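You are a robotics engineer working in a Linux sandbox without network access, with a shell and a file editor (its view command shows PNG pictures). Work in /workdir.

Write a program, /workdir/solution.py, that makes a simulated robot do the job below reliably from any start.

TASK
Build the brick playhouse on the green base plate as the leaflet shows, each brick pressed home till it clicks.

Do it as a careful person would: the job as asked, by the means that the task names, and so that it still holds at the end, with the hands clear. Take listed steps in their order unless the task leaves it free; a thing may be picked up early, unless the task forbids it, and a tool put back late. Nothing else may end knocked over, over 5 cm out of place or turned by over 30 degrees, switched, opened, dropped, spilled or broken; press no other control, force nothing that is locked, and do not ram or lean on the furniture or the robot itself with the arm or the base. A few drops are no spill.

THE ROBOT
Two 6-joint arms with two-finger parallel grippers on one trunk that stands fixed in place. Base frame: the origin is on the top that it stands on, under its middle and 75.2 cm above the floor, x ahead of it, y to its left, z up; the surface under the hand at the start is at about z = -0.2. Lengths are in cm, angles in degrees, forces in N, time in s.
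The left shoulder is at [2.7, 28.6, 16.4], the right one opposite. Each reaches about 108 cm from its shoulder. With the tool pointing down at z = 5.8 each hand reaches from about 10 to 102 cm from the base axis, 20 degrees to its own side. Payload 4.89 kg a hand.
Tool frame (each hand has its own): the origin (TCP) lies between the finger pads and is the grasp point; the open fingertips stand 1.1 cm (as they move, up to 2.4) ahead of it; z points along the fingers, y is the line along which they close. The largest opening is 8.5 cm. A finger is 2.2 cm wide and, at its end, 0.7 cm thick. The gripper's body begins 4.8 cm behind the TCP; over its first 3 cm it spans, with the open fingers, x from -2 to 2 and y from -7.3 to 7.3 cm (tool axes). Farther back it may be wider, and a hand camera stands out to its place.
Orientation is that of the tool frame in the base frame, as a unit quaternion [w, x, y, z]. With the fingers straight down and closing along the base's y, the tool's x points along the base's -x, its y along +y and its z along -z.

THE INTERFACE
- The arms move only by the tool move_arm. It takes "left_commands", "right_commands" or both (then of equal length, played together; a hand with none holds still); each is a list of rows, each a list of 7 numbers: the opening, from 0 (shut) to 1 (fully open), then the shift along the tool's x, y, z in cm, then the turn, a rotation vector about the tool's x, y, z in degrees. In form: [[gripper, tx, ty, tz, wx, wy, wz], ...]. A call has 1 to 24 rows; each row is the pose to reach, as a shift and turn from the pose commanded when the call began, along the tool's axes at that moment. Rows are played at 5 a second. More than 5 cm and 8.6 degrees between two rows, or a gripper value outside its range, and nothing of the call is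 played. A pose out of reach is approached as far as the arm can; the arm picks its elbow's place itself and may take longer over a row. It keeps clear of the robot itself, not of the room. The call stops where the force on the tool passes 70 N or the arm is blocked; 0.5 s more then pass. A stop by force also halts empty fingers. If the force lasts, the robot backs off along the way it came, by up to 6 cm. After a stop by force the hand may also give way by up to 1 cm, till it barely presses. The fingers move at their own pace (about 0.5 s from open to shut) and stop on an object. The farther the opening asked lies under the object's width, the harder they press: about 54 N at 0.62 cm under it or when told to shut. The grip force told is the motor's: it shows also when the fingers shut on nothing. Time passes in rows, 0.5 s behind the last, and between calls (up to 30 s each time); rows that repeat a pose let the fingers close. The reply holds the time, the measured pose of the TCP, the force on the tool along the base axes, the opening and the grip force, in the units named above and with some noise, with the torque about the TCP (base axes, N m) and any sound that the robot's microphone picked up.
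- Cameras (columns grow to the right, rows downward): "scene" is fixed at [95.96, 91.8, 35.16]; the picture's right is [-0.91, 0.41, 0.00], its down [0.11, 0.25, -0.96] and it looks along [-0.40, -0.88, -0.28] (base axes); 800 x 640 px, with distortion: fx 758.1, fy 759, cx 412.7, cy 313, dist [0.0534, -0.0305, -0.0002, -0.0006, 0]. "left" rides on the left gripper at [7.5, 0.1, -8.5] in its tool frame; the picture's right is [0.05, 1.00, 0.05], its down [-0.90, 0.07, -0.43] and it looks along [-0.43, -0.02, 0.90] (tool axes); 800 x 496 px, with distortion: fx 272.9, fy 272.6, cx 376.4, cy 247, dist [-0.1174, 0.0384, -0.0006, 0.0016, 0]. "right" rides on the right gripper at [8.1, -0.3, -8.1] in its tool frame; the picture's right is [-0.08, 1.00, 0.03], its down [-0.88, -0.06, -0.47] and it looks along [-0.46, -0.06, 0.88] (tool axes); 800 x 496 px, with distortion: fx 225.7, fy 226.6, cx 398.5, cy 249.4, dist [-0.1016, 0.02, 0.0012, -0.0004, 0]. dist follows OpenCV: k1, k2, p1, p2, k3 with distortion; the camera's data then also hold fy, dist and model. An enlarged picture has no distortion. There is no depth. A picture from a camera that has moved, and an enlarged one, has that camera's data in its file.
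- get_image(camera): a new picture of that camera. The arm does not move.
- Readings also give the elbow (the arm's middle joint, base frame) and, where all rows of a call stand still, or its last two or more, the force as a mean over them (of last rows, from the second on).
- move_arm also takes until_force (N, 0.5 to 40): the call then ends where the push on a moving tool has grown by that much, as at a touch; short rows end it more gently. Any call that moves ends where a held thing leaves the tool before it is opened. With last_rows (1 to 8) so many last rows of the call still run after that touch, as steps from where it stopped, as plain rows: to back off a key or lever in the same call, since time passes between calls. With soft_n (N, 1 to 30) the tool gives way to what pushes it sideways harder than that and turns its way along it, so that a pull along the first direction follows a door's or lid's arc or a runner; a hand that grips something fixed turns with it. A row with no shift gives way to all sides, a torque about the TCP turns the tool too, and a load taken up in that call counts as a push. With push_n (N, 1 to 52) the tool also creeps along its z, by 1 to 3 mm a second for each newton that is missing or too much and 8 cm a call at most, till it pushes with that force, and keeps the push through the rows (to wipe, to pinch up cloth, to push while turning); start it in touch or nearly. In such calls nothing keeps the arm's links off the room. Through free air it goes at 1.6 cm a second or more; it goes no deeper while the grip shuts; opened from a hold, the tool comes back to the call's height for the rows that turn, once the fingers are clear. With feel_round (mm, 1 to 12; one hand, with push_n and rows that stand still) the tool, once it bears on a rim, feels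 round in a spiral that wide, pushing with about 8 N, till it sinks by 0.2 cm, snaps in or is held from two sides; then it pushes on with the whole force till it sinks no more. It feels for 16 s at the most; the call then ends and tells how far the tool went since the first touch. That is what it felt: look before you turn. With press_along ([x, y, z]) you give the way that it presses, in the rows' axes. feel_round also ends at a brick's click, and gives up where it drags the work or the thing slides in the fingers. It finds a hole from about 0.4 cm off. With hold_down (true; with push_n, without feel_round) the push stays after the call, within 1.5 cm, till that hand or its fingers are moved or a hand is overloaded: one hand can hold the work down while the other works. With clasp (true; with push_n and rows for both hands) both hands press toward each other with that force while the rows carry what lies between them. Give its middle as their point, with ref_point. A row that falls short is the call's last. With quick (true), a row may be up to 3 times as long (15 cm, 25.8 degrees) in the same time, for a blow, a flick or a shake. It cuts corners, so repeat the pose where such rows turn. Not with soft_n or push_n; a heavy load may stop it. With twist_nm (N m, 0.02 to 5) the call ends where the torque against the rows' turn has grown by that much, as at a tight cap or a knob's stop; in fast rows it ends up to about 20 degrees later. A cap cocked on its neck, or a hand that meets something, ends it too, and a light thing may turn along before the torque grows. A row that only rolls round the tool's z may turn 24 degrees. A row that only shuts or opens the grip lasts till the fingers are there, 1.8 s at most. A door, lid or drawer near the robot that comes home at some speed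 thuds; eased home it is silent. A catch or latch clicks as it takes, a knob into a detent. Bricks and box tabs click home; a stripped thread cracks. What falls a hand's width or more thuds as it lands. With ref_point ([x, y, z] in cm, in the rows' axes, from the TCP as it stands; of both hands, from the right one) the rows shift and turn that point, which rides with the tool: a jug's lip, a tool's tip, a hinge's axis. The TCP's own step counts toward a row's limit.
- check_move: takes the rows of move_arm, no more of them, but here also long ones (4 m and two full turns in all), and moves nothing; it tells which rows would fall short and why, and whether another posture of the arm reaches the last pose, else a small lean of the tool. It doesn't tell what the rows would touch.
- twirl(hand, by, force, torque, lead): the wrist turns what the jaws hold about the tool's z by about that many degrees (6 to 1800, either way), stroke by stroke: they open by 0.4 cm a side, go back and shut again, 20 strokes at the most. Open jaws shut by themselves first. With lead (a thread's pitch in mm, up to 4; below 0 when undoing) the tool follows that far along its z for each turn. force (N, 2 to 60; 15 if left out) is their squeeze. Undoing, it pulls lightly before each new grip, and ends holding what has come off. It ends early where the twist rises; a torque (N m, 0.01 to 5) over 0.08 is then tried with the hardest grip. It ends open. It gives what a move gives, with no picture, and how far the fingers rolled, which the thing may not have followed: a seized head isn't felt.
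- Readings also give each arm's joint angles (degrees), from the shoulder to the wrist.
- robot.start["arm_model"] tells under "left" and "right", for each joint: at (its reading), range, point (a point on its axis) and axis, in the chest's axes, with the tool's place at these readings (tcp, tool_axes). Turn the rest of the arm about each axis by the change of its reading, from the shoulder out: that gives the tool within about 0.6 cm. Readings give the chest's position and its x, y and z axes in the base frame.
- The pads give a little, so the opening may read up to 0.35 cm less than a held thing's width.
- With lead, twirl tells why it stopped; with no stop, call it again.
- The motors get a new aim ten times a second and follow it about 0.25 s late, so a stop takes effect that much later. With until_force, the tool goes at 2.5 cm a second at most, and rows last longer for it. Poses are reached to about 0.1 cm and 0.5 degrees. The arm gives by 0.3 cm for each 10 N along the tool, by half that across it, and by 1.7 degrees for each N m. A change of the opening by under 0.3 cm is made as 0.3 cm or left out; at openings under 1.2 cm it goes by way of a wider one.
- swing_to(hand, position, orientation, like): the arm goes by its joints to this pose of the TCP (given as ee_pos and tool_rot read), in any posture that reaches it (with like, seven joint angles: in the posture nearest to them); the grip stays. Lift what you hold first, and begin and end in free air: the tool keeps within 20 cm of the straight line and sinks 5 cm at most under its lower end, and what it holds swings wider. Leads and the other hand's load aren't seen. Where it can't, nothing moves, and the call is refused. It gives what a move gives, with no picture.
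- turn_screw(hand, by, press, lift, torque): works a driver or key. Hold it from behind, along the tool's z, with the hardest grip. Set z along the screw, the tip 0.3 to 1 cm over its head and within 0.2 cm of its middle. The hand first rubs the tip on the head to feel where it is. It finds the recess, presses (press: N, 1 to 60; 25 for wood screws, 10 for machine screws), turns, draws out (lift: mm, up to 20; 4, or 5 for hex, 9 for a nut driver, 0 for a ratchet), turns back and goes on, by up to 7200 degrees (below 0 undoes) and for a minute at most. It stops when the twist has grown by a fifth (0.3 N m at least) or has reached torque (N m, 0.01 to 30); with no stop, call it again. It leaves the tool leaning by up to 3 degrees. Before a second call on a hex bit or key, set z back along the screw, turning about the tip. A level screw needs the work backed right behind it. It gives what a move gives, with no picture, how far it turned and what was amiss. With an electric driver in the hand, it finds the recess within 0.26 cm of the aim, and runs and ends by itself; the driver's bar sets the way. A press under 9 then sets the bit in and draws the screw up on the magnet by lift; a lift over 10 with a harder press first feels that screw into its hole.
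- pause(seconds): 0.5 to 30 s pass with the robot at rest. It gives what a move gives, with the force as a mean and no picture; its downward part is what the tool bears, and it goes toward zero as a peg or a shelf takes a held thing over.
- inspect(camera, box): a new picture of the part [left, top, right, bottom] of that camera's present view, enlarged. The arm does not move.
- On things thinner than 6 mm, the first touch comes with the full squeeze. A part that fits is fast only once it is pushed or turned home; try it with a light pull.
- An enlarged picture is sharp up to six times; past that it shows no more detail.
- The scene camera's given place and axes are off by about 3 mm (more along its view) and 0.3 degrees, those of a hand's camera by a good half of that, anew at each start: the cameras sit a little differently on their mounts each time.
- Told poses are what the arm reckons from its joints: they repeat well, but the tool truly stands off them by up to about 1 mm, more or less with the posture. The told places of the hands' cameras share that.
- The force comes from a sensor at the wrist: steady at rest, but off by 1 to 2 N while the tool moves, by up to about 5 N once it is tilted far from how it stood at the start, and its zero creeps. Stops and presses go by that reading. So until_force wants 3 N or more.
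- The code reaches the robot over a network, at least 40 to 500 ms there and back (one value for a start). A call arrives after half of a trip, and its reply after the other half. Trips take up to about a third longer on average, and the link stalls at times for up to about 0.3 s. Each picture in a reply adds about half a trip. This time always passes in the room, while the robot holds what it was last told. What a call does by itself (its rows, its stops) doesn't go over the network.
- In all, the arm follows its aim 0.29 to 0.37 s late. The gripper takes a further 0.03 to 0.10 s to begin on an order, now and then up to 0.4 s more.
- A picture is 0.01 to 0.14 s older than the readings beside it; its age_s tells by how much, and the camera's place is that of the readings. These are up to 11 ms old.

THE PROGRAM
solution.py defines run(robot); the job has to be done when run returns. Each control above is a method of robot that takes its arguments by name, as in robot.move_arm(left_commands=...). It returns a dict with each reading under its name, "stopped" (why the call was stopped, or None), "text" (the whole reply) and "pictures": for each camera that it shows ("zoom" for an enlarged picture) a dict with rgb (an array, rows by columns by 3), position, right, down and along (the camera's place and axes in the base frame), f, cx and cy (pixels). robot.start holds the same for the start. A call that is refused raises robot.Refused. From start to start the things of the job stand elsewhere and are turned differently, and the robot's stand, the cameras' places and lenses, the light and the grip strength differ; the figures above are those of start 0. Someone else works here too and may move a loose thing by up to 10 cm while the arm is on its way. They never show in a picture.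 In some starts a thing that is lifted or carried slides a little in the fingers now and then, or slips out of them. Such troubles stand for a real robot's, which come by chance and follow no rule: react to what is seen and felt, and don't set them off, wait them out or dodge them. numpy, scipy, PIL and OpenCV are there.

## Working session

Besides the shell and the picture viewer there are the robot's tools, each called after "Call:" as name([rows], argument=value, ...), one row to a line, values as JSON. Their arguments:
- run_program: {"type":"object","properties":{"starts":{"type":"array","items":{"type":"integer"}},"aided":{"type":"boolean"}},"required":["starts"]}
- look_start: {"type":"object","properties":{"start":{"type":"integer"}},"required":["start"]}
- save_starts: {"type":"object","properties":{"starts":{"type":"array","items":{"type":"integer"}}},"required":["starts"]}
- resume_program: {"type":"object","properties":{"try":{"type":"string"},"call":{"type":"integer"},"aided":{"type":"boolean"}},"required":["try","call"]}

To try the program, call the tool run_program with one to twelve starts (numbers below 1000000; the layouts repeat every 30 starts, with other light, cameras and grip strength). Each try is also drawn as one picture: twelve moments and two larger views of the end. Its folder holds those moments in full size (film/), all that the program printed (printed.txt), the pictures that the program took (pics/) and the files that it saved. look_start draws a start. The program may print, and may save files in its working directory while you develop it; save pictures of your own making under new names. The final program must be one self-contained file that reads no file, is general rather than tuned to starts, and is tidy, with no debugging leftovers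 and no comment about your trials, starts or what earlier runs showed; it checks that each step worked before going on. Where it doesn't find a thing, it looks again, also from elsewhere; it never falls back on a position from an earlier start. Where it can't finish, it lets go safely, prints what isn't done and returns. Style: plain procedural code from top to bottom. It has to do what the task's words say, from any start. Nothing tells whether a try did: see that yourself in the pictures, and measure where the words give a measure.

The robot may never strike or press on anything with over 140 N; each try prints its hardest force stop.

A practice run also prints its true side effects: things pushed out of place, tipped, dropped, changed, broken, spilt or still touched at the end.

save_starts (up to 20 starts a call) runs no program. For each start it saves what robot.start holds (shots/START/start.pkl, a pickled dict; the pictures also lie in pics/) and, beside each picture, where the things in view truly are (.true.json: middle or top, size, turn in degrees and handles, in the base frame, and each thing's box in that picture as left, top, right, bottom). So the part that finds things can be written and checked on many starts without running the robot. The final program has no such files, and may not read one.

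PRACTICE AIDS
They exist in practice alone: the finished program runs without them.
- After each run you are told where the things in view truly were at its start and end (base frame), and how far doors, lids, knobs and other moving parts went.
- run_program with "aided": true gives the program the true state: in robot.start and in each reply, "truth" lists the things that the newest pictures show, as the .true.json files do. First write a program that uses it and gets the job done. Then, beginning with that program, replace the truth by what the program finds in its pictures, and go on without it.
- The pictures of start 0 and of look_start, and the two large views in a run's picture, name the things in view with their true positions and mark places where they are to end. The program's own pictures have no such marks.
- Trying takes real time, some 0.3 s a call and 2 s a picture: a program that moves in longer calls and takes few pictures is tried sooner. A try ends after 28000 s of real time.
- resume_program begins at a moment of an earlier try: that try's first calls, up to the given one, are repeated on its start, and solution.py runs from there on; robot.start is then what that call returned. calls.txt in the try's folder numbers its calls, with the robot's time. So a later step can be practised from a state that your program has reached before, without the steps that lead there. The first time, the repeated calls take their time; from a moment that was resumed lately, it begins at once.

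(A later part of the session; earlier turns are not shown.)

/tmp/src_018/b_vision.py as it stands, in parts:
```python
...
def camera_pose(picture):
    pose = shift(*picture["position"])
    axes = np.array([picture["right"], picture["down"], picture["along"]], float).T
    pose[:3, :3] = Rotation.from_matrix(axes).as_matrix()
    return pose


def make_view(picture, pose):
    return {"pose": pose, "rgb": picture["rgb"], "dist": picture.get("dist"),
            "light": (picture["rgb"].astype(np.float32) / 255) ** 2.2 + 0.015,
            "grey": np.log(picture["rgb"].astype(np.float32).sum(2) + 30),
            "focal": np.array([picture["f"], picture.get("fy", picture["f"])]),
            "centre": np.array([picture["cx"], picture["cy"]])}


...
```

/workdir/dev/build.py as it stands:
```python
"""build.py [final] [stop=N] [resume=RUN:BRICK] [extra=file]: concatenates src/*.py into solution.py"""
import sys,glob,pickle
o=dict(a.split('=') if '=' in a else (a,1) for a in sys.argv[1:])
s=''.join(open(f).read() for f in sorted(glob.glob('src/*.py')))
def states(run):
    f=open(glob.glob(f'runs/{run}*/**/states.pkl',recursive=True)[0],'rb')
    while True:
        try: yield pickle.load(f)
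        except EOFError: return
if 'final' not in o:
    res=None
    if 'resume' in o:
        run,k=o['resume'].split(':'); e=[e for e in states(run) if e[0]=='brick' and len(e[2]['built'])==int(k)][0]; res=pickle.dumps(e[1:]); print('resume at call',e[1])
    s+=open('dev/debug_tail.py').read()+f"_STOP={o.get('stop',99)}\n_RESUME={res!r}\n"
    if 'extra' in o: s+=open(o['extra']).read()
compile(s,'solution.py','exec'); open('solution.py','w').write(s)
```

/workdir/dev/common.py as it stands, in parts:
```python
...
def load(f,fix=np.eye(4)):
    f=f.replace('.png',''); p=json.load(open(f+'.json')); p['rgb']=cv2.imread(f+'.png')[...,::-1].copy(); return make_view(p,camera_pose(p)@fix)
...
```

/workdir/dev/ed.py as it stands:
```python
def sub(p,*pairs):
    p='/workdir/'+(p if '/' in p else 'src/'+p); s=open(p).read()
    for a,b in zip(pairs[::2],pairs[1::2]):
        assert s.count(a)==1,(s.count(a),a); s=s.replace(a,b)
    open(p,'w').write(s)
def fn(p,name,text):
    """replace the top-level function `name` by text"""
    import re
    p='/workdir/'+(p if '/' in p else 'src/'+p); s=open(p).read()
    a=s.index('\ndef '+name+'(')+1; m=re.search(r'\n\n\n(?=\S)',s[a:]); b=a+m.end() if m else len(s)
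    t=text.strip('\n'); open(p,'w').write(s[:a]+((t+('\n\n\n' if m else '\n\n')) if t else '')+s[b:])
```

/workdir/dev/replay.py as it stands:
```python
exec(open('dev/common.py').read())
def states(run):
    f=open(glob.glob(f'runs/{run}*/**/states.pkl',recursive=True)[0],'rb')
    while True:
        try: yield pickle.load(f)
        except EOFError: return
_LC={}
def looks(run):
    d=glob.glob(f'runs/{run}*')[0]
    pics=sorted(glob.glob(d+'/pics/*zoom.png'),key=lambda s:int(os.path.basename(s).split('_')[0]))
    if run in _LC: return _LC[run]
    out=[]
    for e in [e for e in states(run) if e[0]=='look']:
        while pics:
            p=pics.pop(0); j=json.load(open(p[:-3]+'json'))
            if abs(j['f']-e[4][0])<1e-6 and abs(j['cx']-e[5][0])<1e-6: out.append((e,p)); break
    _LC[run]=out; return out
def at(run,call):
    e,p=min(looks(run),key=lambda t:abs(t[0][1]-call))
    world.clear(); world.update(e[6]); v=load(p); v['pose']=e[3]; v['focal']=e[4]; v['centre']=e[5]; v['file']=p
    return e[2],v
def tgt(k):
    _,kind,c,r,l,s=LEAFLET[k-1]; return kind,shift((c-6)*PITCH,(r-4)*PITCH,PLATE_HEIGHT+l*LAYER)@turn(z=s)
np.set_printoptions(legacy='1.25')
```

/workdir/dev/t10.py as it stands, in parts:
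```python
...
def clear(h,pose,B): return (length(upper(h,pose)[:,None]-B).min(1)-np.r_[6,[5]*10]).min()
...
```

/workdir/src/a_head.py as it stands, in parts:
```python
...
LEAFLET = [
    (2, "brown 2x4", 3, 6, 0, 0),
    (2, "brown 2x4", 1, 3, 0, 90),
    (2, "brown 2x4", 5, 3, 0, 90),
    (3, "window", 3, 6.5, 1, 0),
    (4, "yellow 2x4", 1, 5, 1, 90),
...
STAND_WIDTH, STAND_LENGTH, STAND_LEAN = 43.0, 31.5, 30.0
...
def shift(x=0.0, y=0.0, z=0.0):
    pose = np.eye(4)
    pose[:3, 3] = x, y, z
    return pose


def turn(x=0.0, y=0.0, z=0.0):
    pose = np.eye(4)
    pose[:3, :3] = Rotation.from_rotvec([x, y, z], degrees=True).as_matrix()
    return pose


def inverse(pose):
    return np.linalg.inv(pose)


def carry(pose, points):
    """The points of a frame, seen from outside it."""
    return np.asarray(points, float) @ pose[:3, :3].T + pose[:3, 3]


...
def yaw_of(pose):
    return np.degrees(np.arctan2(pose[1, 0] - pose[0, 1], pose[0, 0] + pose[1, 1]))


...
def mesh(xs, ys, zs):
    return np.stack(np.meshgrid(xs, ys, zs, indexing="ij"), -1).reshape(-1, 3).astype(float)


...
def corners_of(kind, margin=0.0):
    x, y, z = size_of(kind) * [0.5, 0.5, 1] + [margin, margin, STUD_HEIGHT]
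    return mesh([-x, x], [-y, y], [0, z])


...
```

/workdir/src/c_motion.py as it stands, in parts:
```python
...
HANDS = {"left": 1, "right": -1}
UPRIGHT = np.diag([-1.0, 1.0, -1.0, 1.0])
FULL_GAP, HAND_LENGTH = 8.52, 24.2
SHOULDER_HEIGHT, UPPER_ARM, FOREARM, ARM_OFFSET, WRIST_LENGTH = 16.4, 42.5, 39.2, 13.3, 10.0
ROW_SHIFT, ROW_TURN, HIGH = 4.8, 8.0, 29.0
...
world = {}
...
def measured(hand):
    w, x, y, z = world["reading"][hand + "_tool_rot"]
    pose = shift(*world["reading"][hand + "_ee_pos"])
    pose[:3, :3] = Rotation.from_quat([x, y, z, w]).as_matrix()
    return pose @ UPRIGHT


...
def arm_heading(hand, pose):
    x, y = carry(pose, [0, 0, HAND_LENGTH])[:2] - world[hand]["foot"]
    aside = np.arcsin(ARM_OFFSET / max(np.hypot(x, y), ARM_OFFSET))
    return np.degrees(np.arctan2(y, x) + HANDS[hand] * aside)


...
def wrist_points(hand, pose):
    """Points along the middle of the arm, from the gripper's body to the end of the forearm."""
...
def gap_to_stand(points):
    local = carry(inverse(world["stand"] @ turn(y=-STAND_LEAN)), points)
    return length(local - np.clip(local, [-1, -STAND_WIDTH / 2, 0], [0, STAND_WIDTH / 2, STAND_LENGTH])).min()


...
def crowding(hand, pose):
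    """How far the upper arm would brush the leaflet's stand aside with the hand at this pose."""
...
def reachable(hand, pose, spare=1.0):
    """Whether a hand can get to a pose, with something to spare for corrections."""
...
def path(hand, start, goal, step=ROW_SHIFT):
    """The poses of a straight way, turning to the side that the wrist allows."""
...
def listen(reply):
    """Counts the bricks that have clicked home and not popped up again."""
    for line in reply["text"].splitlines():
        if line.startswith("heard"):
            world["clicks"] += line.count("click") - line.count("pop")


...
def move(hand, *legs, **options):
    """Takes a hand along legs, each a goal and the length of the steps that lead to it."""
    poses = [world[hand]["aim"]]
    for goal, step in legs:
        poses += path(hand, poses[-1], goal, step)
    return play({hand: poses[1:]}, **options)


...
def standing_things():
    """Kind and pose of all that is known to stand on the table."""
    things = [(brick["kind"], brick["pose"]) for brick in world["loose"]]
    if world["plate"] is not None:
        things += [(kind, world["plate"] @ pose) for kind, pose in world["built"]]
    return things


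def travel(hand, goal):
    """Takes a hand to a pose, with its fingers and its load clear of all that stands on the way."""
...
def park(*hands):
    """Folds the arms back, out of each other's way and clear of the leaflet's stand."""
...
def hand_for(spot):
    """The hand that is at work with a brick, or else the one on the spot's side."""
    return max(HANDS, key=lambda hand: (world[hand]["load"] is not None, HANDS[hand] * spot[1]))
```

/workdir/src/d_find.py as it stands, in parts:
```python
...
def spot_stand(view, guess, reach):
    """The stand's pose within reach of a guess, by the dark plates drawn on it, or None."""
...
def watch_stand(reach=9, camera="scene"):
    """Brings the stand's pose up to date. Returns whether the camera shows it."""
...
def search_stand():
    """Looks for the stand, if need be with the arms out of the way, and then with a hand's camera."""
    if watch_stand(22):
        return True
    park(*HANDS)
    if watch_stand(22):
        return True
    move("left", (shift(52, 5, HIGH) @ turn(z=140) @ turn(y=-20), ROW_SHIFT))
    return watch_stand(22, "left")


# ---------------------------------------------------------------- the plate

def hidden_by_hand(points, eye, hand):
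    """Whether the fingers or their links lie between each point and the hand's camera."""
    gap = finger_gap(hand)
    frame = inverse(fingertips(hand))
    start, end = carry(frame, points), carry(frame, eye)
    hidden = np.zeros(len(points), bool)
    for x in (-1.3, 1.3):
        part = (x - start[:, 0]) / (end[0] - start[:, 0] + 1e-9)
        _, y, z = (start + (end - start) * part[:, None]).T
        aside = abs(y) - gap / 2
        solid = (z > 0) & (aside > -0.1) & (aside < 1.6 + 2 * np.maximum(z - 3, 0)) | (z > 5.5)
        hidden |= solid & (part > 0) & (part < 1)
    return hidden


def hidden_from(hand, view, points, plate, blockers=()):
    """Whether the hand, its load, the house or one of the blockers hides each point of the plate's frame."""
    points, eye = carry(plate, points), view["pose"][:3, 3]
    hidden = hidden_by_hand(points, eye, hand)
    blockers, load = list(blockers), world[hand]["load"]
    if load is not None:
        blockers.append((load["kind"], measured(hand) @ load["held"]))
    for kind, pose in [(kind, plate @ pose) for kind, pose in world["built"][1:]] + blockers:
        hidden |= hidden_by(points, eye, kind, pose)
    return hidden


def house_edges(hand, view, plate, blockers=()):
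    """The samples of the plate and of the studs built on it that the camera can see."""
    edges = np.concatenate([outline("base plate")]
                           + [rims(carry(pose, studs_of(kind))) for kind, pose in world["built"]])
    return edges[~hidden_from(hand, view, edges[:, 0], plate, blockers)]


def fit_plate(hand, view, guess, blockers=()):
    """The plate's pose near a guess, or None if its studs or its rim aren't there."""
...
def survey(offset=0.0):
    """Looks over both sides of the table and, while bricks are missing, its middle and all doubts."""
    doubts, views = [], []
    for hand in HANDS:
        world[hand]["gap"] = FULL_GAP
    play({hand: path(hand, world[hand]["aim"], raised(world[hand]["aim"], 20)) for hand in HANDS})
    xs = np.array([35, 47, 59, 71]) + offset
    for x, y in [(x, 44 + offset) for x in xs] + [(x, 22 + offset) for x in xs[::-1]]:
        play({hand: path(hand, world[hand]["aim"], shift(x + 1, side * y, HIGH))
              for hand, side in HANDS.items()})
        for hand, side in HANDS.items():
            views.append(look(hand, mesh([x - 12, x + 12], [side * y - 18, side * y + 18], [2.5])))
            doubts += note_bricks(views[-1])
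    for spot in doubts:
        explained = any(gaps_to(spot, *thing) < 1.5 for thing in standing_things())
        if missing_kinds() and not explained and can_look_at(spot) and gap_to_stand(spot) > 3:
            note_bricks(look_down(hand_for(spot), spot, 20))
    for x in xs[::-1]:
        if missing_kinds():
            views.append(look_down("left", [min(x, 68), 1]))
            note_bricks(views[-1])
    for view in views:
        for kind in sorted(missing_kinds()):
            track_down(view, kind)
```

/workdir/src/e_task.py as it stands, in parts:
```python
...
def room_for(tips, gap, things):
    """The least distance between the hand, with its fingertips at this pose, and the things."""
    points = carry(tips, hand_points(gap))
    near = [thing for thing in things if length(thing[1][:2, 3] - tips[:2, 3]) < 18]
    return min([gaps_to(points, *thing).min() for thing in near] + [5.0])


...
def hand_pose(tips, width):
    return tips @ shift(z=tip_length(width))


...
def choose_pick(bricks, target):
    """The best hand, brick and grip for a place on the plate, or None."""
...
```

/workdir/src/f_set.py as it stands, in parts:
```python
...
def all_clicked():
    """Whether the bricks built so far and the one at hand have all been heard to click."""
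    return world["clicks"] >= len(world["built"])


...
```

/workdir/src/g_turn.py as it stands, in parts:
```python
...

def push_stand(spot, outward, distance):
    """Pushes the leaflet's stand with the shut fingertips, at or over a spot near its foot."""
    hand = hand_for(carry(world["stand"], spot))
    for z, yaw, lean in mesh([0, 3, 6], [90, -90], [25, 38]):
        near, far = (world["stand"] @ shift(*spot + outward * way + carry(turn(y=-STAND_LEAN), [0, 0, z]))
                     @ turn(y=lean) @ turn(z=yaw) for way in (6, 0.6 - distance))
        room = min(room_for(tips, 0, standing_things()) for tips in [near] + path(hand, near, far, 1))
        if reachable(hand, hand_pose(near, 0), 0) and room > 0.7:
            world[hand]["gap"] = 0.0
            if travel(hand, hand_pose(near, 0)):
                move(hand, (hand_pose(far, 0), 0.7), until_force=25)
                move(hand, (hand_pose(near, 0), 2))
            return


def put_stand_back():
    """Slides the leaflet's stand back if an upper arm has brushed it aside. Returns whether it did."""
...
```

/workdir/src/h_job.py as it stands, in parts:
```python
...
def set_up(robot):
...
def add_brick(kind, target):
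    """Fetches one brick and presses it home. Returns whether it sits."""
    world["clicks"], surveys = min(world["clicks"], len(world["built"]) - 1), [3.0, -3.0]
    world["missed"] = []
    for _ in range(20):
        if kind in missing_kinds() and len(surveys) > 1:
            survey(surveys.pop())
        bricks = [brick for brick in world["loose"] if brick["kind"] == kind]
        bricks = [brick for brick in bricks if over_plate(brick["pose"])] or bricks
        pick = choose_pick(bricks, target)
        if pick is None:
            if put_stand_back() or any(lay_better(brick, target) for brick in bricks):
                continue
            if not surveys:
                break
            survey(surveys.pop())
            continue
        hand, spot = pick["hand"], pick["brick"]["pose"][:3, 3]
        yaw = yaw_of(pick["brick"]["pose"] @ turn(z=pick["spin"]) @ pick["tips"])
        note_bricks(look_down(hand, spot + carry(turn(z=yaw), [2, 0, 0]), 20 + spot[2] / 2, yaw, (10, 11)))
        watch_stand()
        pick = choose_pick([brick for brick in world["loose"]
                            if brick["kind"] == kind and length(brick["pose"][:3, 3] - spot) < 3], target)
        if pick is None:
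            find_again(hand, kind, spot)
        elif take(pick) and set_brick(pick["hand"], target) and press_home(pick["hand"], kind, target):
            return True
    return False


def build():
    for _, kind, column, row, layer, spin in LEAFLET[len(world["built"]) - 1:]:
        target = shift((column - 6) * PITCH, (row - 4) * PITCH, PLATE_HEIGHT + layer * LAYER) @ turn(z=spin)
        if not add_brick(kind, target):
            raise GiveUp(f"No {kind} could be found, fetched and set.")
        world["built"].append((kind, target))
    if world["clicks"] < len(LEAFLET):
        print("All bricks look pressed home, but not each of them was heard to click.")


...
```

```bash
cd /workdir && cat > dev/t24.py <<'E'
exec(open('dev/replay.py').read())
from multiprocessing import Pool
def one(d):
    s=int(d.split('start')[1]); run=d[5:]
    try:
        f=open(glob.glob(d+'/**/states.pkl',recursive=True)[0],'rb')
        while True:
            e=pickle.load(f)
            if e[0]=='brick': break
    except Exception: return None
    if len(e[2]['built'])>1: return None
    world.clear(); world.update(e[2]); world['missed']=[]
    st=pickle.load(open(f'shots/{s%30}/start.pkl','rb'))
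    for h in HANDS: world[h]['foot']=np.array(st["arm_model"][h]["point"][0][:2])
    home=world.get("stand's place")
    p=st['pictures']['scene']; h0=spot_stand(make_view(p,camera_pose(p)),shift(30),22)
    if home is None: home=h0
    top=carry(home@turn(y=-STAND_LEAN),[0,0,STAND_LENGTH]); dd=-top[1]/home[1,1]
    out=f'{run:12s} {home[:2,3].round(1)} {yaw_of(home):4.0f} plate {world["plate"][:2,3].round(0)} d {dd:5.1f}'
    for P in (home,home@shift(y=dd)):
        world['stand']=P; cs=[];none=0; cp=[]
        for b in world['loose']:
            k=[i for i in range(1,20) if LEAFLET[i-1][1]==b['kind']][0]; kind,t=tgt(k)
            world['built']=[("base plate",np.eye(4))]+[tgt(i) for i in range(1,k)]
            pk=choose_pick([b],t)
            if pk is None: none+=1; continue
            cs.append(crowding(pk['hand'],hand_pose(b['pose']@turn(z=pk['spin'])@pk['tips'],pk['width'])))
            cp.append(crowding(pk['hand'],hand_pose(world['plate']@t@pk['tips'],pk['width'])))
        near=min(gap_to_stand(carry(p,corners_of(k))) for k,p in standing_things())
        out+=f' | pick {max(cs):.1f} place {max(cp):.1f} none {none} near {near:.1f}'
    return s%30,out
ds={}
for d in sorted(glob.glob('runs/0*')):
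    if d[5:8] in ('007','014','015','016','018','020','022'): ds[int(d.split('start')[1])]=d
with Pool(6) as p:
    for r in sorted(filter(None,p.map(one,list(ds.values())))): print(r[1])
E
nproc; time python3 dev/t24.py 2>&1 | tail -40
```

```text
2
022_start30  [30.9  3.9]    2 plate [46.  5.] d  -3.2 | pick 2.1 place 0.0 none 1 near 4.7 | pick 0.3 place 0.0 none 1 near 3.1
014_start1   [30.9 10.2]   11 plate [57. -2.] d  -7.3 | pick 6.6 place 5.0 none 0 near 10.3 | pick 0.0 place 1.9 none 0 near 5.6
022_start31  [31.4 10.1]   11 plate [51.  2.] d  -7.2 | pick 6.5 place 2.9 none 0 near 7.1 | pick 0.0 place 0.0 none 0 near 5.2
014_start2   [28.5 -1.5]    8 plate [49.  4.] d   3.8 | pick 2.1 place 0.0 none 0 near 4.3 | pick 0.0 place 0.6 none 0 near 6.4
022_start32  [28.1 -1.3]   10 plate [49.  4.] d   4.1 | pick 2.3 place 0.0 none 0 near 4.3 | pick 0.0 place 0.8 none 0 near 6.3
014_start4   [30.2 -2.3]   10 plate [ 60. -16.] d   5.1 | pick 1.6 place 2.2 none 0 near 6.3 | pick 0.9 place 5.6 none 0 near 11.2
016_start34  [30.2 -2.3]   10 plate [ 60. -16.] d   5.1 | pick 1.7 place 2.2 none 0 near 6.3 | pick 0.9 place 5.6 none 0 near 11.2
016_start5   [27.9  0.8]   -4 plate [55. -2.] d  -1.8 | pick 1.5 place 2.5 none 0 near 5.1 | pick 0.1 place 2.1 none 0 near 5.1
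018_start7   [33.5  4.8]   -5 plate [55.  4.] d  -6.2 | pick 2.5 place 0.0 none 1 near 6.5 | pick 0.0 place 0.0 none 1 near 5.8
016_start8   [28.6  8.1]   -2 plate [50.  4.] d  -8.6 | pick 6.6 place 0.8 none 0 near 11.2 | pick 1.1 place 0.9 none 0 near 11.2
018_start9   [27.8 -9.4]    3 plate [ 52. -11.] d  10.2 | pick 7.0 place 2.8 none 0 near 4.5 | pick 1.8 place 3.7 none 0 near 10.0
018_start10  [30.9 -8.7]    3 plate [45. -5.] d   9.5 | pick 6.9 place 0.0 none 0 near 2.8 | pick 0.5 place 0.0 none 0 near 2.8
018_start11  [31.3  5.2]   -0 plate [47. 11.] d  -5.3 | pick 3.6 place 0.0 none 1 near 5.9 | pick 0.0 place 0.0 none 1 near 5.9
018_start12  [29.3  5.5]   -5 plate [45.  7.] d  -6.9 | pick 4.9 place 0.0 none 0 near 1.1 | pick 0.0 place 0.4 none 0 near 1.1
018_start13  [27.5  1.5]    3 plate [51.  4.] d  -0.6 | pick 5.2 place 1.6 none 0 near 7.8 | pick 5.0 place 1.1 none 0 near 7.8
018_start14  [28.6  3.1]   -2 plate [56.  5.] d  -3.6 | pick 4.4 place 3.0 none 0 near 5.8 | pick 0.9 place 2.0 none 0 near 5.9
018_start15  [27.4  1.5]    7 plate [50. -6.] d   0.4 | pick 0.3 place 2.1 none 0 near 11.1 | pick 0.3 place 2.5 none 0 near 11.1
020_start16  [29.2  1.5]  -14 plate [46. -5.] d  -5.3 | pick 3.6 place 0.0 none 0 near 7.0 | pick 0.0 place 0.1 none 0 near 7.0
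020_start17  [30.  -7.9]    2 plate [54. -9.] d   8.4 | pick 6.4 place 1.6 none 0 near 11.8 | pick 0.1 place 2.2 none 0 near 11.5
020_start18  [28.8  5.9]    2 plate [50.  7.] d  -5.4 | pick 4.6 place 1.9 none 0 near 3.3 | pick 0.2 place 0.1 none 0 near 3.2
020_start19  [33.5 10.2]   -7 plate [49.  7.] d -12.2 | pick 6.0 place 0.0 none 0 near 6.2 | pick 1.0 place 0.0 none 0 near 1.5
020_start20  [28.7  2.4]  -11 plate [51.  4.] d  -5.5 | pick 3.2 place 0.0 none 0 near 6.7 | pick 0.3 place 2.1 none 0 near 9.4
020_start21  [31.3 -4. ]  -10 plate [62.  3.] d   1.3 | pick 1.4 place 5.2 none 0 near 4.8 | pick 0.2 place 4.3 none 0 near 4.8
020_start22  [30.9  7.6]  -13 plate [50.  7.] d -11.4 | pick 3.6 place 0.0 none 0 near 8.2 | pick 0.7 place 2.6 none 0 near 8.2
020_start23  [30.2  4.1]   -5 plate [48.  5.] d  -5.5 | pick 3.5 place 0.0 none 2 near 6.9 | pick 1.0 place 0.9 none 2 near 6.9
022_start24  [29.7 -8.2]    2 plate [45. -4.] d   8.8 | pick 6.4 place 0.0 none 0 near 3.9 | pick 0.0 place 0.0 none 0 near 3.9
022_start26  [26.5  1.9]   -9 plate [56.  2.] d  -4.3 | pick 2.8 place 2.2 none 1 near 4.9 | pick 0.3 place 3.0 none 1 near 7.0
022_start27  [31.3  4.3]   -4 plate [48. 11.] d  -5.3 | pick 2.7 place 0.0 none 0 near 4.6 | pick 0.5 place 0.0 none 0 near 4.6
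022_start28  [29.5 -0.3]   -2 plate [57.  0.] d  -0.4 | pick 0.1 place 1.4 none 0 near 7.1 | pick 0.0 place 1.3 none 0 near 7.1
022_start29  [25.9  1. ]   -7 plate [43. -3.] d  -3.0 | pick 3.2 place 0.0 none 1 near 6.9 | pick 0.6 place 0.0 none 1 near 6.6
real	3m0.916s
user	5m33.023s
sys	0m5.603s
```

```bash
cd /workdir && cat > dev/t25.py <<'E'
exec(open('dev/replay.py').read())
class R: pass
H={}
for s in range(30):
    st=pickle.load(open(f'shots/{s}/start.pkl','rb')); r=R(); r.start=st; set_up(r)
    p=st['pictures']['scene']; v=make_view(p,camera_pose(p)); home=spot_stand(v,shift(30),22); world['stand']=H[s]=home
    c=lambda x,y,z: max(crowding(h,shift(x+1,y*sd,z)) for h,sd in HANDS.items())
    print(f'{s:2d}',home[:2,3].round(0),round(yaw_of(home)),'start %.1f park %.1f plate %.1f'%(max(crowding(h,measured(h)) for h in HANDS),c(35,39,32),crowding('left',shift(53,1,29))),*[[round(float(c(x,y,29)),1) for x in (35,47,59,71)] for y in (44,22)])
pickle.dump(H,open('dev/homes.pkl','wb'))
E
python3 dev/t25.py; sed -n '/^\[27[0-9]\]/p;/^\[28[0-9]\]/p' runs/022_start31/log.txt | grep -E "leant|watch|pick" | cut -c1-250; grep leant runs/022_start31/log.txt | cut -c1-230
```

```text
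 0 [28.  0.] 3 start 0.0 park 0.0 plate 0.0 [0.0, 0.0, 0.0, 0.0] [0.0, 0.0, 0.0, 0.2]
 1 [31. 10.] 11 start 0.0 park 2.1 plate 0.0 [4.1, 5.1, 5.7, 5.6] [0.0, 0.0, 2.6, 6.1]
 2 [28. -2.] 8 start 0.4 park 0.0 plate 0.0 [0.0, 0.0, 0.7, 1.6] [0.0, 0.0, 0.0, 1.2]
 3 [30. -0.] 10 start 0.0 park 0.0 plate 0.0 [0.0, 0.0, 0.0, 0.2] [0.0, 0.0, 0.0, 0.0]
 4 [30. -2.] 10 start 0.0 park 0.0 plate 0.0 [0.0, 0.0, 0.0, 1.4] [0.0, 0.0, 0.0, 0.0]
 5 [28.  1.] -4 start 0.0 park 0.0 plate 0.0 [0.3, 0.2, 0.5, 0.3] [0.0, 0.0, 0.0, 1.4]
 6 [29.  2.] -7 start 0.0 park 0.0 plate 0.0 [0.0, 0.0, 1.0, 2.2] [0.0, 0.0, 0.0, 1.3]
 7 [33.  5.] -5 start 0.0 park 0.0 plate 0.0 [0.0, 0.0, 0.0, 1.0] [0.0, 0.0, 0.0, 0.0]
 8 [29.  8.] -2 start 1.6 park 0.2 plate 0.0 [2.2, 3.1, 4.9, 6.4] [0.0, 0.0, 0.6, 4.3]
 9 [27. -9.] 3 start 0.0 park 1.1 plate 0.0 [3.1, 4.2, 5.9, 7.0] [0.0, 0.0, 1.6, 5.3]
10 [31. -9.] 3 start 0.0 park 0.0 plate 0.0 [0.0, 0.6, 2.3, 4.9] [0.0, 0.0, 0.0, 1.9]
11 [31.  5.] 0 start 0.0 park 0.0 plate 0.0 [0.0, 0.7, 2.0, 3.2] [0.0, 0.0, 0.0, 2.0]
12 [28.  6.] -1 start 0.0 park 0.7 plate 0.0 [2.8, 3.5, 4.4, 4.4] [0.0, 0.0, 1.1, 4.8]
13 [28.  1.] 3 start 0.0 park 0.0 plate 0.0 [0.9, 0.0, 0.0, 0.0] [0.0, 0.0, 0.0, 0.6]
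14 [29.  3.] -2 start 0.0 park 0.0 plate 0.0 [1.4, 1.6, 2.1, 2.2] [0.0, 0.0, 0.0, 2.9]
15 [27.  1.] 7 start 0.0 park 0.0 plate 0.0 [0.5, 0.0, 0.0, 0.0] [0.0, 0.0, 0.0, 0.0]
16 [29.  1.] -14 start 0.0 park 0.0 plate 0.0 [0.0, 0.0, 0.0, 0.8] [0.0, 0.0, 0.0, 0.0]
17 [30. -8.] 2 start 0.0 park 0.0 plate 0.0 [0.9, 1.8, 3.5, 5.6] [0.0, 0.0, 0.0, 3.0]
18 [29.  6.] 2 start 0.0 park 1.0 plate 0.0 [3.0, 3.6, 4.2, 4.0] [0.0, 0.0, 1.3, 4.8]
19 [33. 10.] -7 start 0.0 park 0.0 plate 0.0 [0.0, 0.0, 0.0, 1.3] [0.0, 0.0, 0.0, 0.0]
20 [29.  2.] -12 start 0.0 park 0.0 plate 0.0 [0.0, 0.0, 0.2, 2.2] [0.0, 0.0, 0.0, 0.4]
21 [31. -4.] -10 start 0.0 park 0.0 plate 0.0 [0.5, 0.0, 0.0, 0.0] [0.0, 0.0, 0.0, 0.9]
22 [31.  8.] -13 start 0.0 park 0.0 plate 0.0 [0.0, 0.0, 0.0, 1.5] [0.0, 0.0, 0.0, 0.0]
23 [30.  4.] -5 start 0.0 park 0.0 plate 0.0 [0.0, 0.0, 1.4, 3.1] [0.0, 0.0, 0.0, 1.5]
24 [30. -8.] 2 start 0.9 park 0.0 plate 0.0 [1.1, 2.0, 3.7, 5.7] [0.0, 0.0, 0.0, 3.2]
25 [30. 11.] -5 start 0.0 park 0.0 plate 0.0 [0.0, 0.5, 2.2, 4.7] [0.0, 0.0, 0.0, 1.9]
26 [26.  2.] -9 start 0.0 park 0.0 plate 0.0 [1.1, 1.5, 2.3, 2.6] [0.0, 0.0, 0.0, 2.8]
27 [31.  4.] -4 start 0.0 park 0.0 plate 0.0 [0.0, 0.0, 0.8, 2.5] [0.0, 0.0, 0.0, 1.0]
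28 [29. -0.] -2 start 0.0 park 0.0 plate 0.0 [0.0, 0.0, 0.0, 0.0] [0.0, 0.0, 0.0, 0.0]
29 [26.  1.] -7 start 0.0 park 0.0 plate 0.0 [1.4, 1.5, 1.7, 1.4] [0.0, 0.0, 0.0, 2.6]
[280]   choose_pick = pick(left yellow 2x4 [63.93 50.27  0.08]y-132.7t[0.4 0.2] q0.89 v111 tips[-0.    0.    0.92]y0.0t[0. 0.] w3.2 gap4.2 c0.9)   
[284]   choose_pick = pick(left yellow 2x4 [63.89 50.2   0.15]y47.3t[-0.4 -0. ] q1.00 v121 tips[-0.    0.    0.92]y0.0t[0. 0.] w3.2 gap4.2 c0.9)   
[285]      move l [63.77 50.24  7.26]y47.3t[-0.2  0.2] F [-0.4, 0.1, 0.5] T [-0.01, -0.05, 0.01] gap 8.48 the left upper arm leant on something, up to 8 N
[287]       move l [63.86 50.18  5.4 ]y47.3t[-0.3 -0.4] F [-0.2, -0.1, 0.6] T [0.02, -0.02, 0.0] gap 4.17 the left upper arm leant on something, up to 18 N
[288]       move l 4 [63.9  50.19  3.52]y47.3t[-0.3 -0.4] F [-0.7, -0.6, 0.0] T [0.09, -0.09, 0.02] gap 4.17 the left upper arm leant on something, up to 38 N
[36]     move l [72.1  43.97 28.98]y0.1t[0. 0.] F [0.0, -0.1, -0.4] T [0.0, 0.0, 0.01] gap 8.52 the left upper arm leant on something, up to 12 N
[39]     move l [71.87 22.02 29.01]y0.1t[-0.  -0.2] F [-0.1, 0.0, 0.3] T [-0.01, 0.01, 0.01] gap 8.52 the left upper arm leant on something, up to 12 N
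[285]      move l [63.77 50.24  7.26]y47.3t[-0.2  0.2] F [-0.4, 0.1, 0.5] T [-0.01, -0.05, 0.01] gap 8.48 the left upper arm leant on something, up to 8 N
[287]       move l [63.86 50.18  5.4 ]y47.3t[-0.3 -0.4] F [-0.2, -0.1, 0.6] T [0.02, -0.02, 0.0] gap 4.17 the left upper arm leant on something, up to 18 N
[288]       move l 4 [63.9  50.19  3.52]y47.3t[-0.3 -0.4] F [-0.7, -0.6, 0.0] T [0.09, -0.09, 0.02] gap 4.17 the left upper arm leant on something, up to 38 N
```

```bash
cd /workdir && diff -rq src dev/keep/src_022; python3 - <<'E'
exec(open('dev/ed.py').read())
fn('c_motion.py','crowding','''
def upper_arm(hand, pose):
    """Points along the middle of the upper arm with the hand at this pose."""
    shoulder = shift(*world[hand]["foot"], SHOULDER_HEIGHT) @ turn(z=arm_heading(hand, pose))
    x, _, z = carry(inverse(shoulder), wrist_points(hand, pose)[-1])
    bend = (UPPER_ARM ** 2 + x * x + z * z - FOREARM ** 2) / (2 * UPPER_ARM * np.hypot(x, z))
    rise = np.degrees(np.arctan2(z, x) + np.arccos(min(bend, 1)))
    return carry(shoulder @ turn(y=-rise), mesh(np.linspace(0, 25, 11), [-ARM_OFFSET * HANDS[hand]], [0]))


def crowding(hand, pose):
    """How far the upper arm would brush the leaflet's stand aside with the hand at this pose."""
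    return max(ARM_RADIUS - gap_to_stand(upper_arm(hand, pose)), 0)
''')
sub('c_motion.py','FULL_GAP, HAND_LENGTH = 8.52, 24.2','FULL_GAP, HAND_LENGTH, ARM_RADIUS = 8.52, 24.2, 7.0',
 '''    """Counts the bricks that have clicked home and not popped up again."""''',
 '''    """Counts the bricks that have clicked home and not popped up again, off one brick or several."""''',
 '''line.count("click") - line.count("pop")''','''line.count("click") - ("pop" in line)''')
fn('g_turn.py','push_stand','')
fn('g_turn.py','put_stand_back','')
sub('d_find.py','''    return watch_stand(22, "left")
''','''    return watch_stand(22, "left")


def push_stand(spot, outward, distance):
    """Pushes the stand with the shut fingertips, at a spot of it or else a little higher or lower."""
    hand = hand_for(carry(world["stand"], spot))
    for z, yaw, lean in mesh([0, 3, -2, 6], [90, -90], [25, 38]):
        near, far = (world["stand"] @ shift(*spot + outward * way + carry(turn(y=-STAND_LEAN), [0, 0, z]))
                     @ turn(y=lean) @ turn(z=yaw) for way in (6, 0.6 - distance))
        room = min(room_for(tips, 0, standing_things()) for tips in [near] + path(hand, near, far, 1))
        if reachable(hand, hand_pose(near, 0), 0) and room > 0.7:
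            world[hand]["gap"] = 0.0
            if travel(hand, hand_pose(near, 0)):
                move(hand, (hand_pose(far, 0), 0.7), until_force=18 if outward[0] else 9)
                move(hand, (hand_pose(near, 0), 2))
            return


def slide_stand(place):
    """Slides the stand to a place. Returns whether it had to be pushed and got there."""
    spots = np.r_[mesh([-2.6], [-16, 16], [4.5]), mesh([-7.5], [-STAND_WIDTH / 2, STAND_WIDTH / 2], [10])]
    outward = np.array([[1, 0, 0], [1, 0, 0], [0, -1, 0], [0, 1, 0]])
    for attempt in range(5):
        park(*HANDS)
        if not search_stand():
            break
        strayed = ((carry(inverse(place) @ world["stand"], spots) - spots) * outward).sum(1)
        if strayed.max() < 2.5:
            return attempt > 0
        push_stand(spots[strayed.argmax()], outward[strayed.argmax()], strayed.max())
    return False


def make_room():
    """Slides the stand along to between the upper arms, if they would shove it as they reach out."""
    stand, half = world["stand"], STAND_WIDTH / 2 + 2
    arms = np.concatenate([upper_arm(hand, shift(*spot, 4)) for hand, side in HANDS.items()
                           for spot in ([62, 46 * side], world["plate"][:2, 3])])
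    x, y, _ = np.concatenate([carry(inverse(stand) @ pose, corners_of(kind))
                              for kind, pose in standing_things()]).T
    gaps = {way: min(gap_to_stand(arms - way * stand[:3, 1]), ARM_RADIUS) - abs(way) / 10
            for way in range(-13, 14) if not ((x < 2.5) & (abs(y) > half) & (abs(y - way) < half)).any()}
    way = max(gaps, key=gaps.get)
    if gaps[way] > gaps[0] + 2.5:
        slide_stand(stand @ shift(y=way))


def keep_stand_back():
    """Pushes the stand back from the work if it has been brushed forward. Returns whether it did."""
    home = world["stand's place"]
    return slide_stand(home @ shift(y=(inverse(home) @ world["stand"])[1, 3]))
''',
'''    for x, y in [(x, 44 + offset) for x in xs] + [(x, 22 + offset) for x in xs[::-1]]:
''','''    for x, y in [(x, 22 + offset) for x in xs] + [(x, 44 + offset) for x in xs[::-1]]:
        if x == xs[2]:
            make_room()
''')
sub('h_job.py','if put_stand_back() or any','if keep_stand_back() or any',
'''        put_stand_back()
''','''        slide_stand(world["stand's place"])
''',
'''    world["clicks"], surveys = min(world["clicks"], len(world["built"]) - 1), [3.0, -3.0]
    world["missed"] = []
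''','''    world["clicks"], world["missed"], surveys = len(world["built"]) - 1, [], [3.0, -3.0]
    make_room()
''',
'''    for _, kind, column, row, layer, spin in LEAFLET''','''    for step, kind, column, row, layer, spin in LEAFLET''',
'''        world["built"].append((kind, target))
    if world["clicks"] < len(LEAFLET):
        print("All bricks look pressed home, but not each of them was heard to click.")
''','''        if not all_clicked():
            print(f"The {kind} of step {step} looks pressed home, but a click was not heard.")
        world["built"].append((kind, target))
''')
E
tail -5 src/g_turn.py | cat -A | tail -5
cat > dev/t26.py <<'E'
exec(open('dev/replay.py').read())
H=pickle.load(open('dev/homes.pkl','rb')); ds={}
for d in sorted(glob.glob('runs/0*')):
    if d[5:8] in ('014','015','016','018','020','022'): ds[int(d.split('start')[1])]=d
for s,d in sorted(ds.items(),key=lambda t:t[0]%30):
    e=next(e for e in states(d[5:]) if e[0]=='brick'); world.clear(); world.update(e[2])
    st=pickle.load(open(f'shots/{s%30}/start.pkl','rb'))
    for h in HANDS: world[h]['foot']=np.array(st["arm_model"][h]["point"][0][:2])
    world['stand']=home=H[s] if s<30 else world.get("stand's place",H[s%30])
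    def c(): return '%.1f/%.1f/%.1f'%(max(crowding(hand_for(b['pose'][:3,3]),shift(*b['pose'][:2,3],3.5)) for b in world['loose']),max(crowding(h,shift(*carry(world['plate']@tgt(k)[1],[0,0,3.3]))) for h in HANDS for k in (1,2,3,17,18)),max(crowding(h,shift(72,y*sd,HIGH)) for h,sd in HANDS.items() for y in (22,44)))
    def slide_stand(p): world['stand']=p
    a=c(); make_room(); print(s,a,'->',c(),'way %.0f'%(inverse(home)@world['stand'])[1,3],end=' ;; ')
E
python3 dev/t26.py
```

```text
                find_again(hand, brick["kind"], brick["pose"][:3, 3])$
            return True$
    return False$
$
$
30 2.2/0.0/2.1 -> 2.2/0.0/2.1 way 0 ;; Traceback (most recent call last):
  File "/workdir/dev/t26.py", line 12, in <module>
    a=c(); make_room(); print(s,a,'->',c(),'way %.0f'%(inverse(home)@world['stand'])[1,3],end=' ;; ')
  File "/workdir/dev/t26.py", line 10, in c
    def c(): return '%.1f/%.1f/%.1f'%(max(crowding(hand_for(b['pose'][:3,3]),shift(*b['pose'][:2,3],3.5)) for b in world['loose']),max(crowding(h,shift(*carry(world['plate']@tgt(k)[1],[0,0,3.3]))) for h in HANDS for k in (1,2,3,17,18)),max(crowding(h,shift(72,y*sd,HIGH)) for h,sd in HANDS.items() for y in (22,44)))
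                                      ~~~^^^^^^^^^^^^^^^^^^^^^^^^^^^^^^^^^^^^^^^^^^^^^^^^^^^^^^^^^^^^^^^^^^^^^^^^^^^^^^^^^^^^^^^^^
  File "/workdir/dev/t26.py", line 10, in <genexpr>
    def c(): return '%.1f/%.1f/%.1f'%(max(crowding(hand_for(b['pose'][:3,3]),shift(*b['pose'][:2,3],3.5)) for b in world['loose']),max(crowding(h,shift(*carry(world['plate']@tgt(k)[1],[0,0,3.3]))) for h in HANDS for k in (1,2,3,17,18)),max(crowding(h,shift(72,y*sd,HIGH)) for h,sd in HANDS.items() for y in (22,44)))
                                                   ~~~~~~~~^^^^^^^^^^^^^^^^^
  File "src/c_motion.py", line 230, in hand_for
    return max(HANDS, key=lambda hand: (world[hand]["load"] is not None, HANDS[hand] * spot[1]))
  File "src/c_motion.py", line 230, in <lambda>
    return max(HANDS, key=lambda hand: (world[hand]["load"] is not None, HANDS[hand] * spot[1]))
                                        ~~~~~~~~~~~^^^^^^^^
KeyError: 'load'
```

```bash
cd /workdir && sed -i "s/    for h in HANDS: world\[h\]\['foot'\]=/    for h in HANDS: world[h]['load']=None; world[h]['foot']=/" dev/t26.py && python3 dev/t26.py
```

```text
30 2.2/0.0/2.1 -> 2.2/0.0/2.1 way 0 ;; 1 6.5/5.0/6.1 -> 0.0/1.3/0.0 way -8 ;; 31 6.5/3.0/5.7 -> 0.8/0.3/0.5 way -6 ;; 2 2.1/0.0/1.6 -> 2.1/0.0/1.6 way 0 ;; 32 2.3/0.0/1.7 -> 2.3/0.0/1.7 way 0 ;; 4 1.7/2.2/1.4 -> 1.7/2.2/1.4 way 0 ;; 34 1.7/2.2/1.4 -> 1.7/2.2/1.4 way 0 ;; 5 1.5/2.6/1.4 -> 1.5/2.6/1.4 way 0 ;; 7 2.6/0.0/1.0 -> 2.6/0.0/1.0 way 0 ;; 8 6.6/0.8/6.4 -> 1.6/0.2/1.3 way -7 ;; 9 7.0/3.3/7.0 -> 2.0/2.2/2.3 way 8 ;; 10 7.0/0.0/4.9 -> 1.6/0.0/0.0 way 8 ;; 11 3.7/0.0/3.2 -> 0.2/0.0/0.0 way -4 ;; 12 4.8/0.9/4.8 -> 1.8/0.0/1.7 way -4 ;; 13 0.6/1.5/0.6 -> 0.6/1.5/0.6 way 0 ;; 14 4.2/3.2/2.9 -> 4.2/3.2/2.9 way -0 ;; 15 0.3/1.9/0.0 -> 0.3/1.9/0.0 way 0 ;; 16 2.3/0.0/0.8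 -> 2.3/0.0/0.8 way 0 ;; 17 6.3/1.5/5.6 -> 1.4/1.5/0.4 way 7 ;; 18 4.5/1.9/4.8 -> 0.9/0.1/1.4 way -4 ;; 19 5.3/0.0/1.3 -> 5.3/0.0/1.3 way 0 ;; 20 3.2/0.0/2.2 -> 3.2/0.0/2.2 way 0 ;; 21 1.2/5.4/0.9 -> 1.2/5.4/0.9 way -0 ;; 22 3.6/0.0/1.5 -> 3.6/0.0/1.5 way -0 ;; 23 3.4/0.0/3.1 -> 0.1/0.1/0.0 way -4 ;; 24 6.5/0.0/5.7 -> 1.6/0.0/0.9 way 7 ;; 26 2.8/2.0/2.8 -> 2.8/2.0/2.8 way -0 ;; 27 2.5/0.0/2.5 -> 2.5/0.0/2.5 way 0 ;; 28 0.1/1.5/0.0 -> 0.1/1.5/0.0 way 0 ;; 29 3.1/0.0/2.6 -> 3.1/0.0/2.6 way 0 ;; 
```

```bash
cd /workdir && python3 - <<'E'
exec(open('dev/ed.py').read())
fn('d_find.py','make_room','''
def make_room():
    """Slides the stand along to between the upper arms, if they would shove it as they reach out."""
    stand, half = world["stand"], STAND_WIDTH / 2 + 2
    spots = [(62, 46), (62, -46), world["plate"][:2, 3]] + [brick["pose"][:2, 3] for brick in world["loose"]]
    arms = np.concatenate([upper_arm(hand, shift(x, y, 4))
                           for hand, side in HANDS.items() for x, y in spots if side * y > -18])
    x, y, _ = np.concatenate([carry(inverse(stand) @ pose, corners_of(kind))
                              for kind, pose in standing_things()]).T
    gaps = {way: min(gap_to_stand(arms - way * stand[:3, 1]), ARM_RADIUS) - abs(way) / 10
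            for way in range(-13, 14) if not ((x < 2) & (abs(y) > half) & (abs(y - way) < half)).any()}
    way = max(gaps, key=gaps.get)
    if gaps[way] > gaps[0] + 2:
        slide_stand(stand @ shift(y=way))
''')
E
python3 dev/t26.py
```

```text
30 2.2/0.0/2.1 -> 3.1/0.0/2.5 way -8 ;; 1 6.5/5.0/6.1 -> 0.3/0.0/0.0 way -13 ;; 31 6.5/3.0/5.7 -> 0.0/0.0/0.0 way -12 ;; 2 2.1/0.0/1.6 -> 2.1/0.0/1.6 way 0 ;; 32 2.3/0.0/1.7 -> 2.3/0.0/1.7 way 0 ;; 4 1.7/2.2/1.4 -> 1.7/2.2/1.4 way 0 ;; 34 1.7/2.2/1.4 -> 1.7/2.2/1.4 way 0 ;; 5 1.5/2.6/1.4 -> 1.5/2.6/1.4 way 0 ;; 7 2.6/0.0/1.0 -> 2.6/0.0/1.0 way 0 ;; 8 6.6/0.8/6.4 -> 6.6/0.8/6.4 way 0 ;; 9 7.0/3.3/7.0 -> 7.0/3.3/7.0 way 0 ;; 10 7.0/0.0/4.9 -> 3.1/0.0/2.4 way 5 ;; 11 3.7/0.0/3.2 -> 3.7/0.0/3.2 way 0 ;; 12 4.8/0.9/4.8 -> 0.0/0.2/0.3 way -6 ;; 13 0.6/1.5/0.6 -> 0.6/1.5/0.6 way 0 ;; 14 4.2/3.2/2.9 -> 4.2/3.2/2.9 way -0 ;; 15 0.3/1.9/0.0 -> 0.3/1.9/0.0 way 0 ;; 16 2.3/0.0/0.8 -> 2.3/0.0/0.8 way 0 ;; 17 6.3/1.5/5.6 -> 0.5/2.0/0.0 way 8 ;; 18 4.5/1.9/4.8 -> 4.5/1.9/4.8 way -0 ;; 19 5.3/0.0/1.3 -> 5.3/0.0/1.3 way 0 ;; 20 3.2/0.0/2.2 -> 3.2/0.0/2.2 way 0 ;; 21 1.2/5.4/0.9 -> 0.0/2.3/0.0 way 4 ;; 22 3.6/0.0/1.5 -> 3.6/0.0/1.5 way -0 ;; 23 3.4/0.0/3.1 -> 3.4/0.0/3.1 way 0 ;; 24 6.5/0.0/5.7 -> 0.0/0.0/0.1 way 9 ;; 26 2.8/2.0/2.8 -> 0.0/2.0/0.8 way -3 ;; 27 2.5/0.0/2.5 -> 2.5/0.0/2.5 way 0 ;; 28 0.1/1.5/0.0 -> 0.1/1.5/0.0 way 0 ;; 29 3.1/0.0/2.6 -> 3.1/0.0/2.6 way 0 ;; 
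```

```bash
cd /workdir && python3 - <<'E'
exec(open('dev/ed.py').read())
sub('d_find.py','''    spots = [(62, 46), (62, -46), world["plate"][:2, 3]] + [brick["pose"][:2, 3] for brick in world["loose"]]
    arms = np.concatenate([upper_arm(hand, shift(x, y, 4))
                           for hand, side in HANDS.items() for x, y in spots if side * y > -18])
''','''    spots = [(62, 46), (62, -46)] + [brick["pose"][:2, 3] for brick in world["loose"]]
    visits = [(hand_for(spot), spot) for spot in spots] + [(hand, world["plate"][:2, 3]) for hand in HANDS]
    arms = np.concatenate([upper_arm(hand, shift(*spot, 4)) for hand, spot in visits])
''')
E
python3 dev/t26.py
```

```text
30 2.2/0.0/2.1 -> 2.2/0.0/2.1 way 0 ;; 1 6.5/5.0/6.1 -> 0.0/1.3/0.0 way -8 ;; 31 6.5/3.0/5.7 -> 0.0/0.0/0.0 way -7 ;; 2 2.1/0.0/1.6 -> 2.1/0.0/1.6 way 0 ;; 32 2.3/0.0/1.7 -> 2.3/0.0/1.7 way 0 ;; 4 1.7/2.2/1.4 -> 1.7/2.2/1.4 way 0 ;; 34 1.7/2.2/1.4 -> 1.7/2.2/1.4 way 0 ;; 5 1.5/2.6/1.4 -> 1.5/2.6/1.4 way 0 ;; 7 2.6/0.0/1.0 -> 2.6/0.0/1.0 way 0 ;; 8 6.6/0.8/6.4 -> 0.6/0.7/0.4 way -8 ;; 9 7.0/3.3/7.0 -> 1.0/2.8/1.3 way 9 ;; 10 7.0/0.0/4.9 -> 0.5/0.0/0.1 way 10 ;; 11 3.7/0.0/3.2 -> 0.0/0.0/0.0 way -5 ;; 12 4.8/0.9/4.8 -> 0.0/0.2/0.3 way -6 ;; 13 0.6/1.5/0.6 -> 0.6/1.5/0.6 way 0 ;; 14 4.2/3.2/2.9 -> 0.9/3.3/0.5 way -4 ;; 15 0.3/1.9/0.0 -> 0.3/1.9/0.0 way 0 ;; 16 2.3/0.0/0.8 -> 2.3/0.0/0.8 way 0 ;; 17 6.3/1.5/5.6 -> 0.5/2.0/0.0 way 8 ;; 18 4.5/1.9/4.8 -> 0.0/0.0/0.4 way -5 ;; 19 5.3/0.0/1.3 -> 5.3/0.0/1.3 way 0 ;; 20 3.2/0.0/2.2 -> 0.0/1.4/0.0 way -5 ;; 21 1.2/5.4/0.9 -> 0.0/2.3/0.0 way 4 ;; 22 3.6/0.0/1.5 -> 0.0/1.3/0.0 way -10 ;; 23 3.4/0.0/3.1 -> 0.1/0.1/0.0 way -4 ;; 24 6.5/0.0/5.7 -> 0.0/0.0/0.1 way 9 ;; 26 2.8/2.0/2.8 -> 0.0/2.0/0.8 way -3 ;; 27 2.5/0.0/2.5 -> 0.0/0.0/0.0 way -4 ;; 28 0.1/1.5/0.0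 -> 0.1/1.5/0.0 way 0 ;; 29 3.1/0.0/2.6 -> 0.6/0.0/0.1 way -3 ;; 
```

```bash
cd /workdir && for f in runs/01[4-8]_*/log.txt runs/02[02]_*/log.txt runs/007_*/log.txt; do l=$(grep -o "up to [0-9]* N" $f | awk '{print $3}' | tr '\n' ' '); [ -n "$l" ] && echo "$(echo $f | cut -d/ -f2): $l"; done; python3 - <<'E'
exec(open('dev/replay.py').read())
e=next(e for e in states('020_start19') if e[0]=='brick'); world.update(e[2]); S=world["stand's place"]
for k,p in standing_things():
    c=carry(inverse(S)@p,corners_of(k))
    if c[:,0].min()<9: print(k,c.min(0).round(1),c.max(0).round(1))
E
python3 dev/build.py stop=1
```

```text
014_start1: 7 9 
016_start9: 77 78 77 105 79 20 12 
017_start8: 5 7 
017_start9: 5 8 48 65 5 9 
018_start10: 4 
018_start12: 9 8 8 
020_start17: 10 6 26 26 25 14 20 34 52 52 48 31 10 8 4 
020_start19: 7 5 
020_start21: 7 4 
022_start26: 6 
022_start29: 7 5 
022_start31: 12 12 8 18 38 
yellow 2x4 [  1.5 -32.   -0.1] [  8.6 -26.1   2.3]
brown 2x4 [  6.1 -52.2  -0.9] [ 13.2 -45.8   2.4]
blue 2x2 [ 2.7 34.8 -0.7] [ 7.6 39.2  2.6]
roof slope [  6.3 -43.4  -0. ] [ 11.6 -38.    2.4]
base plate [  6.2 -13.1  -0.8] [25.9  9.6  0.2]grep: runs/007_*/log.txt: No such file or directory
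```

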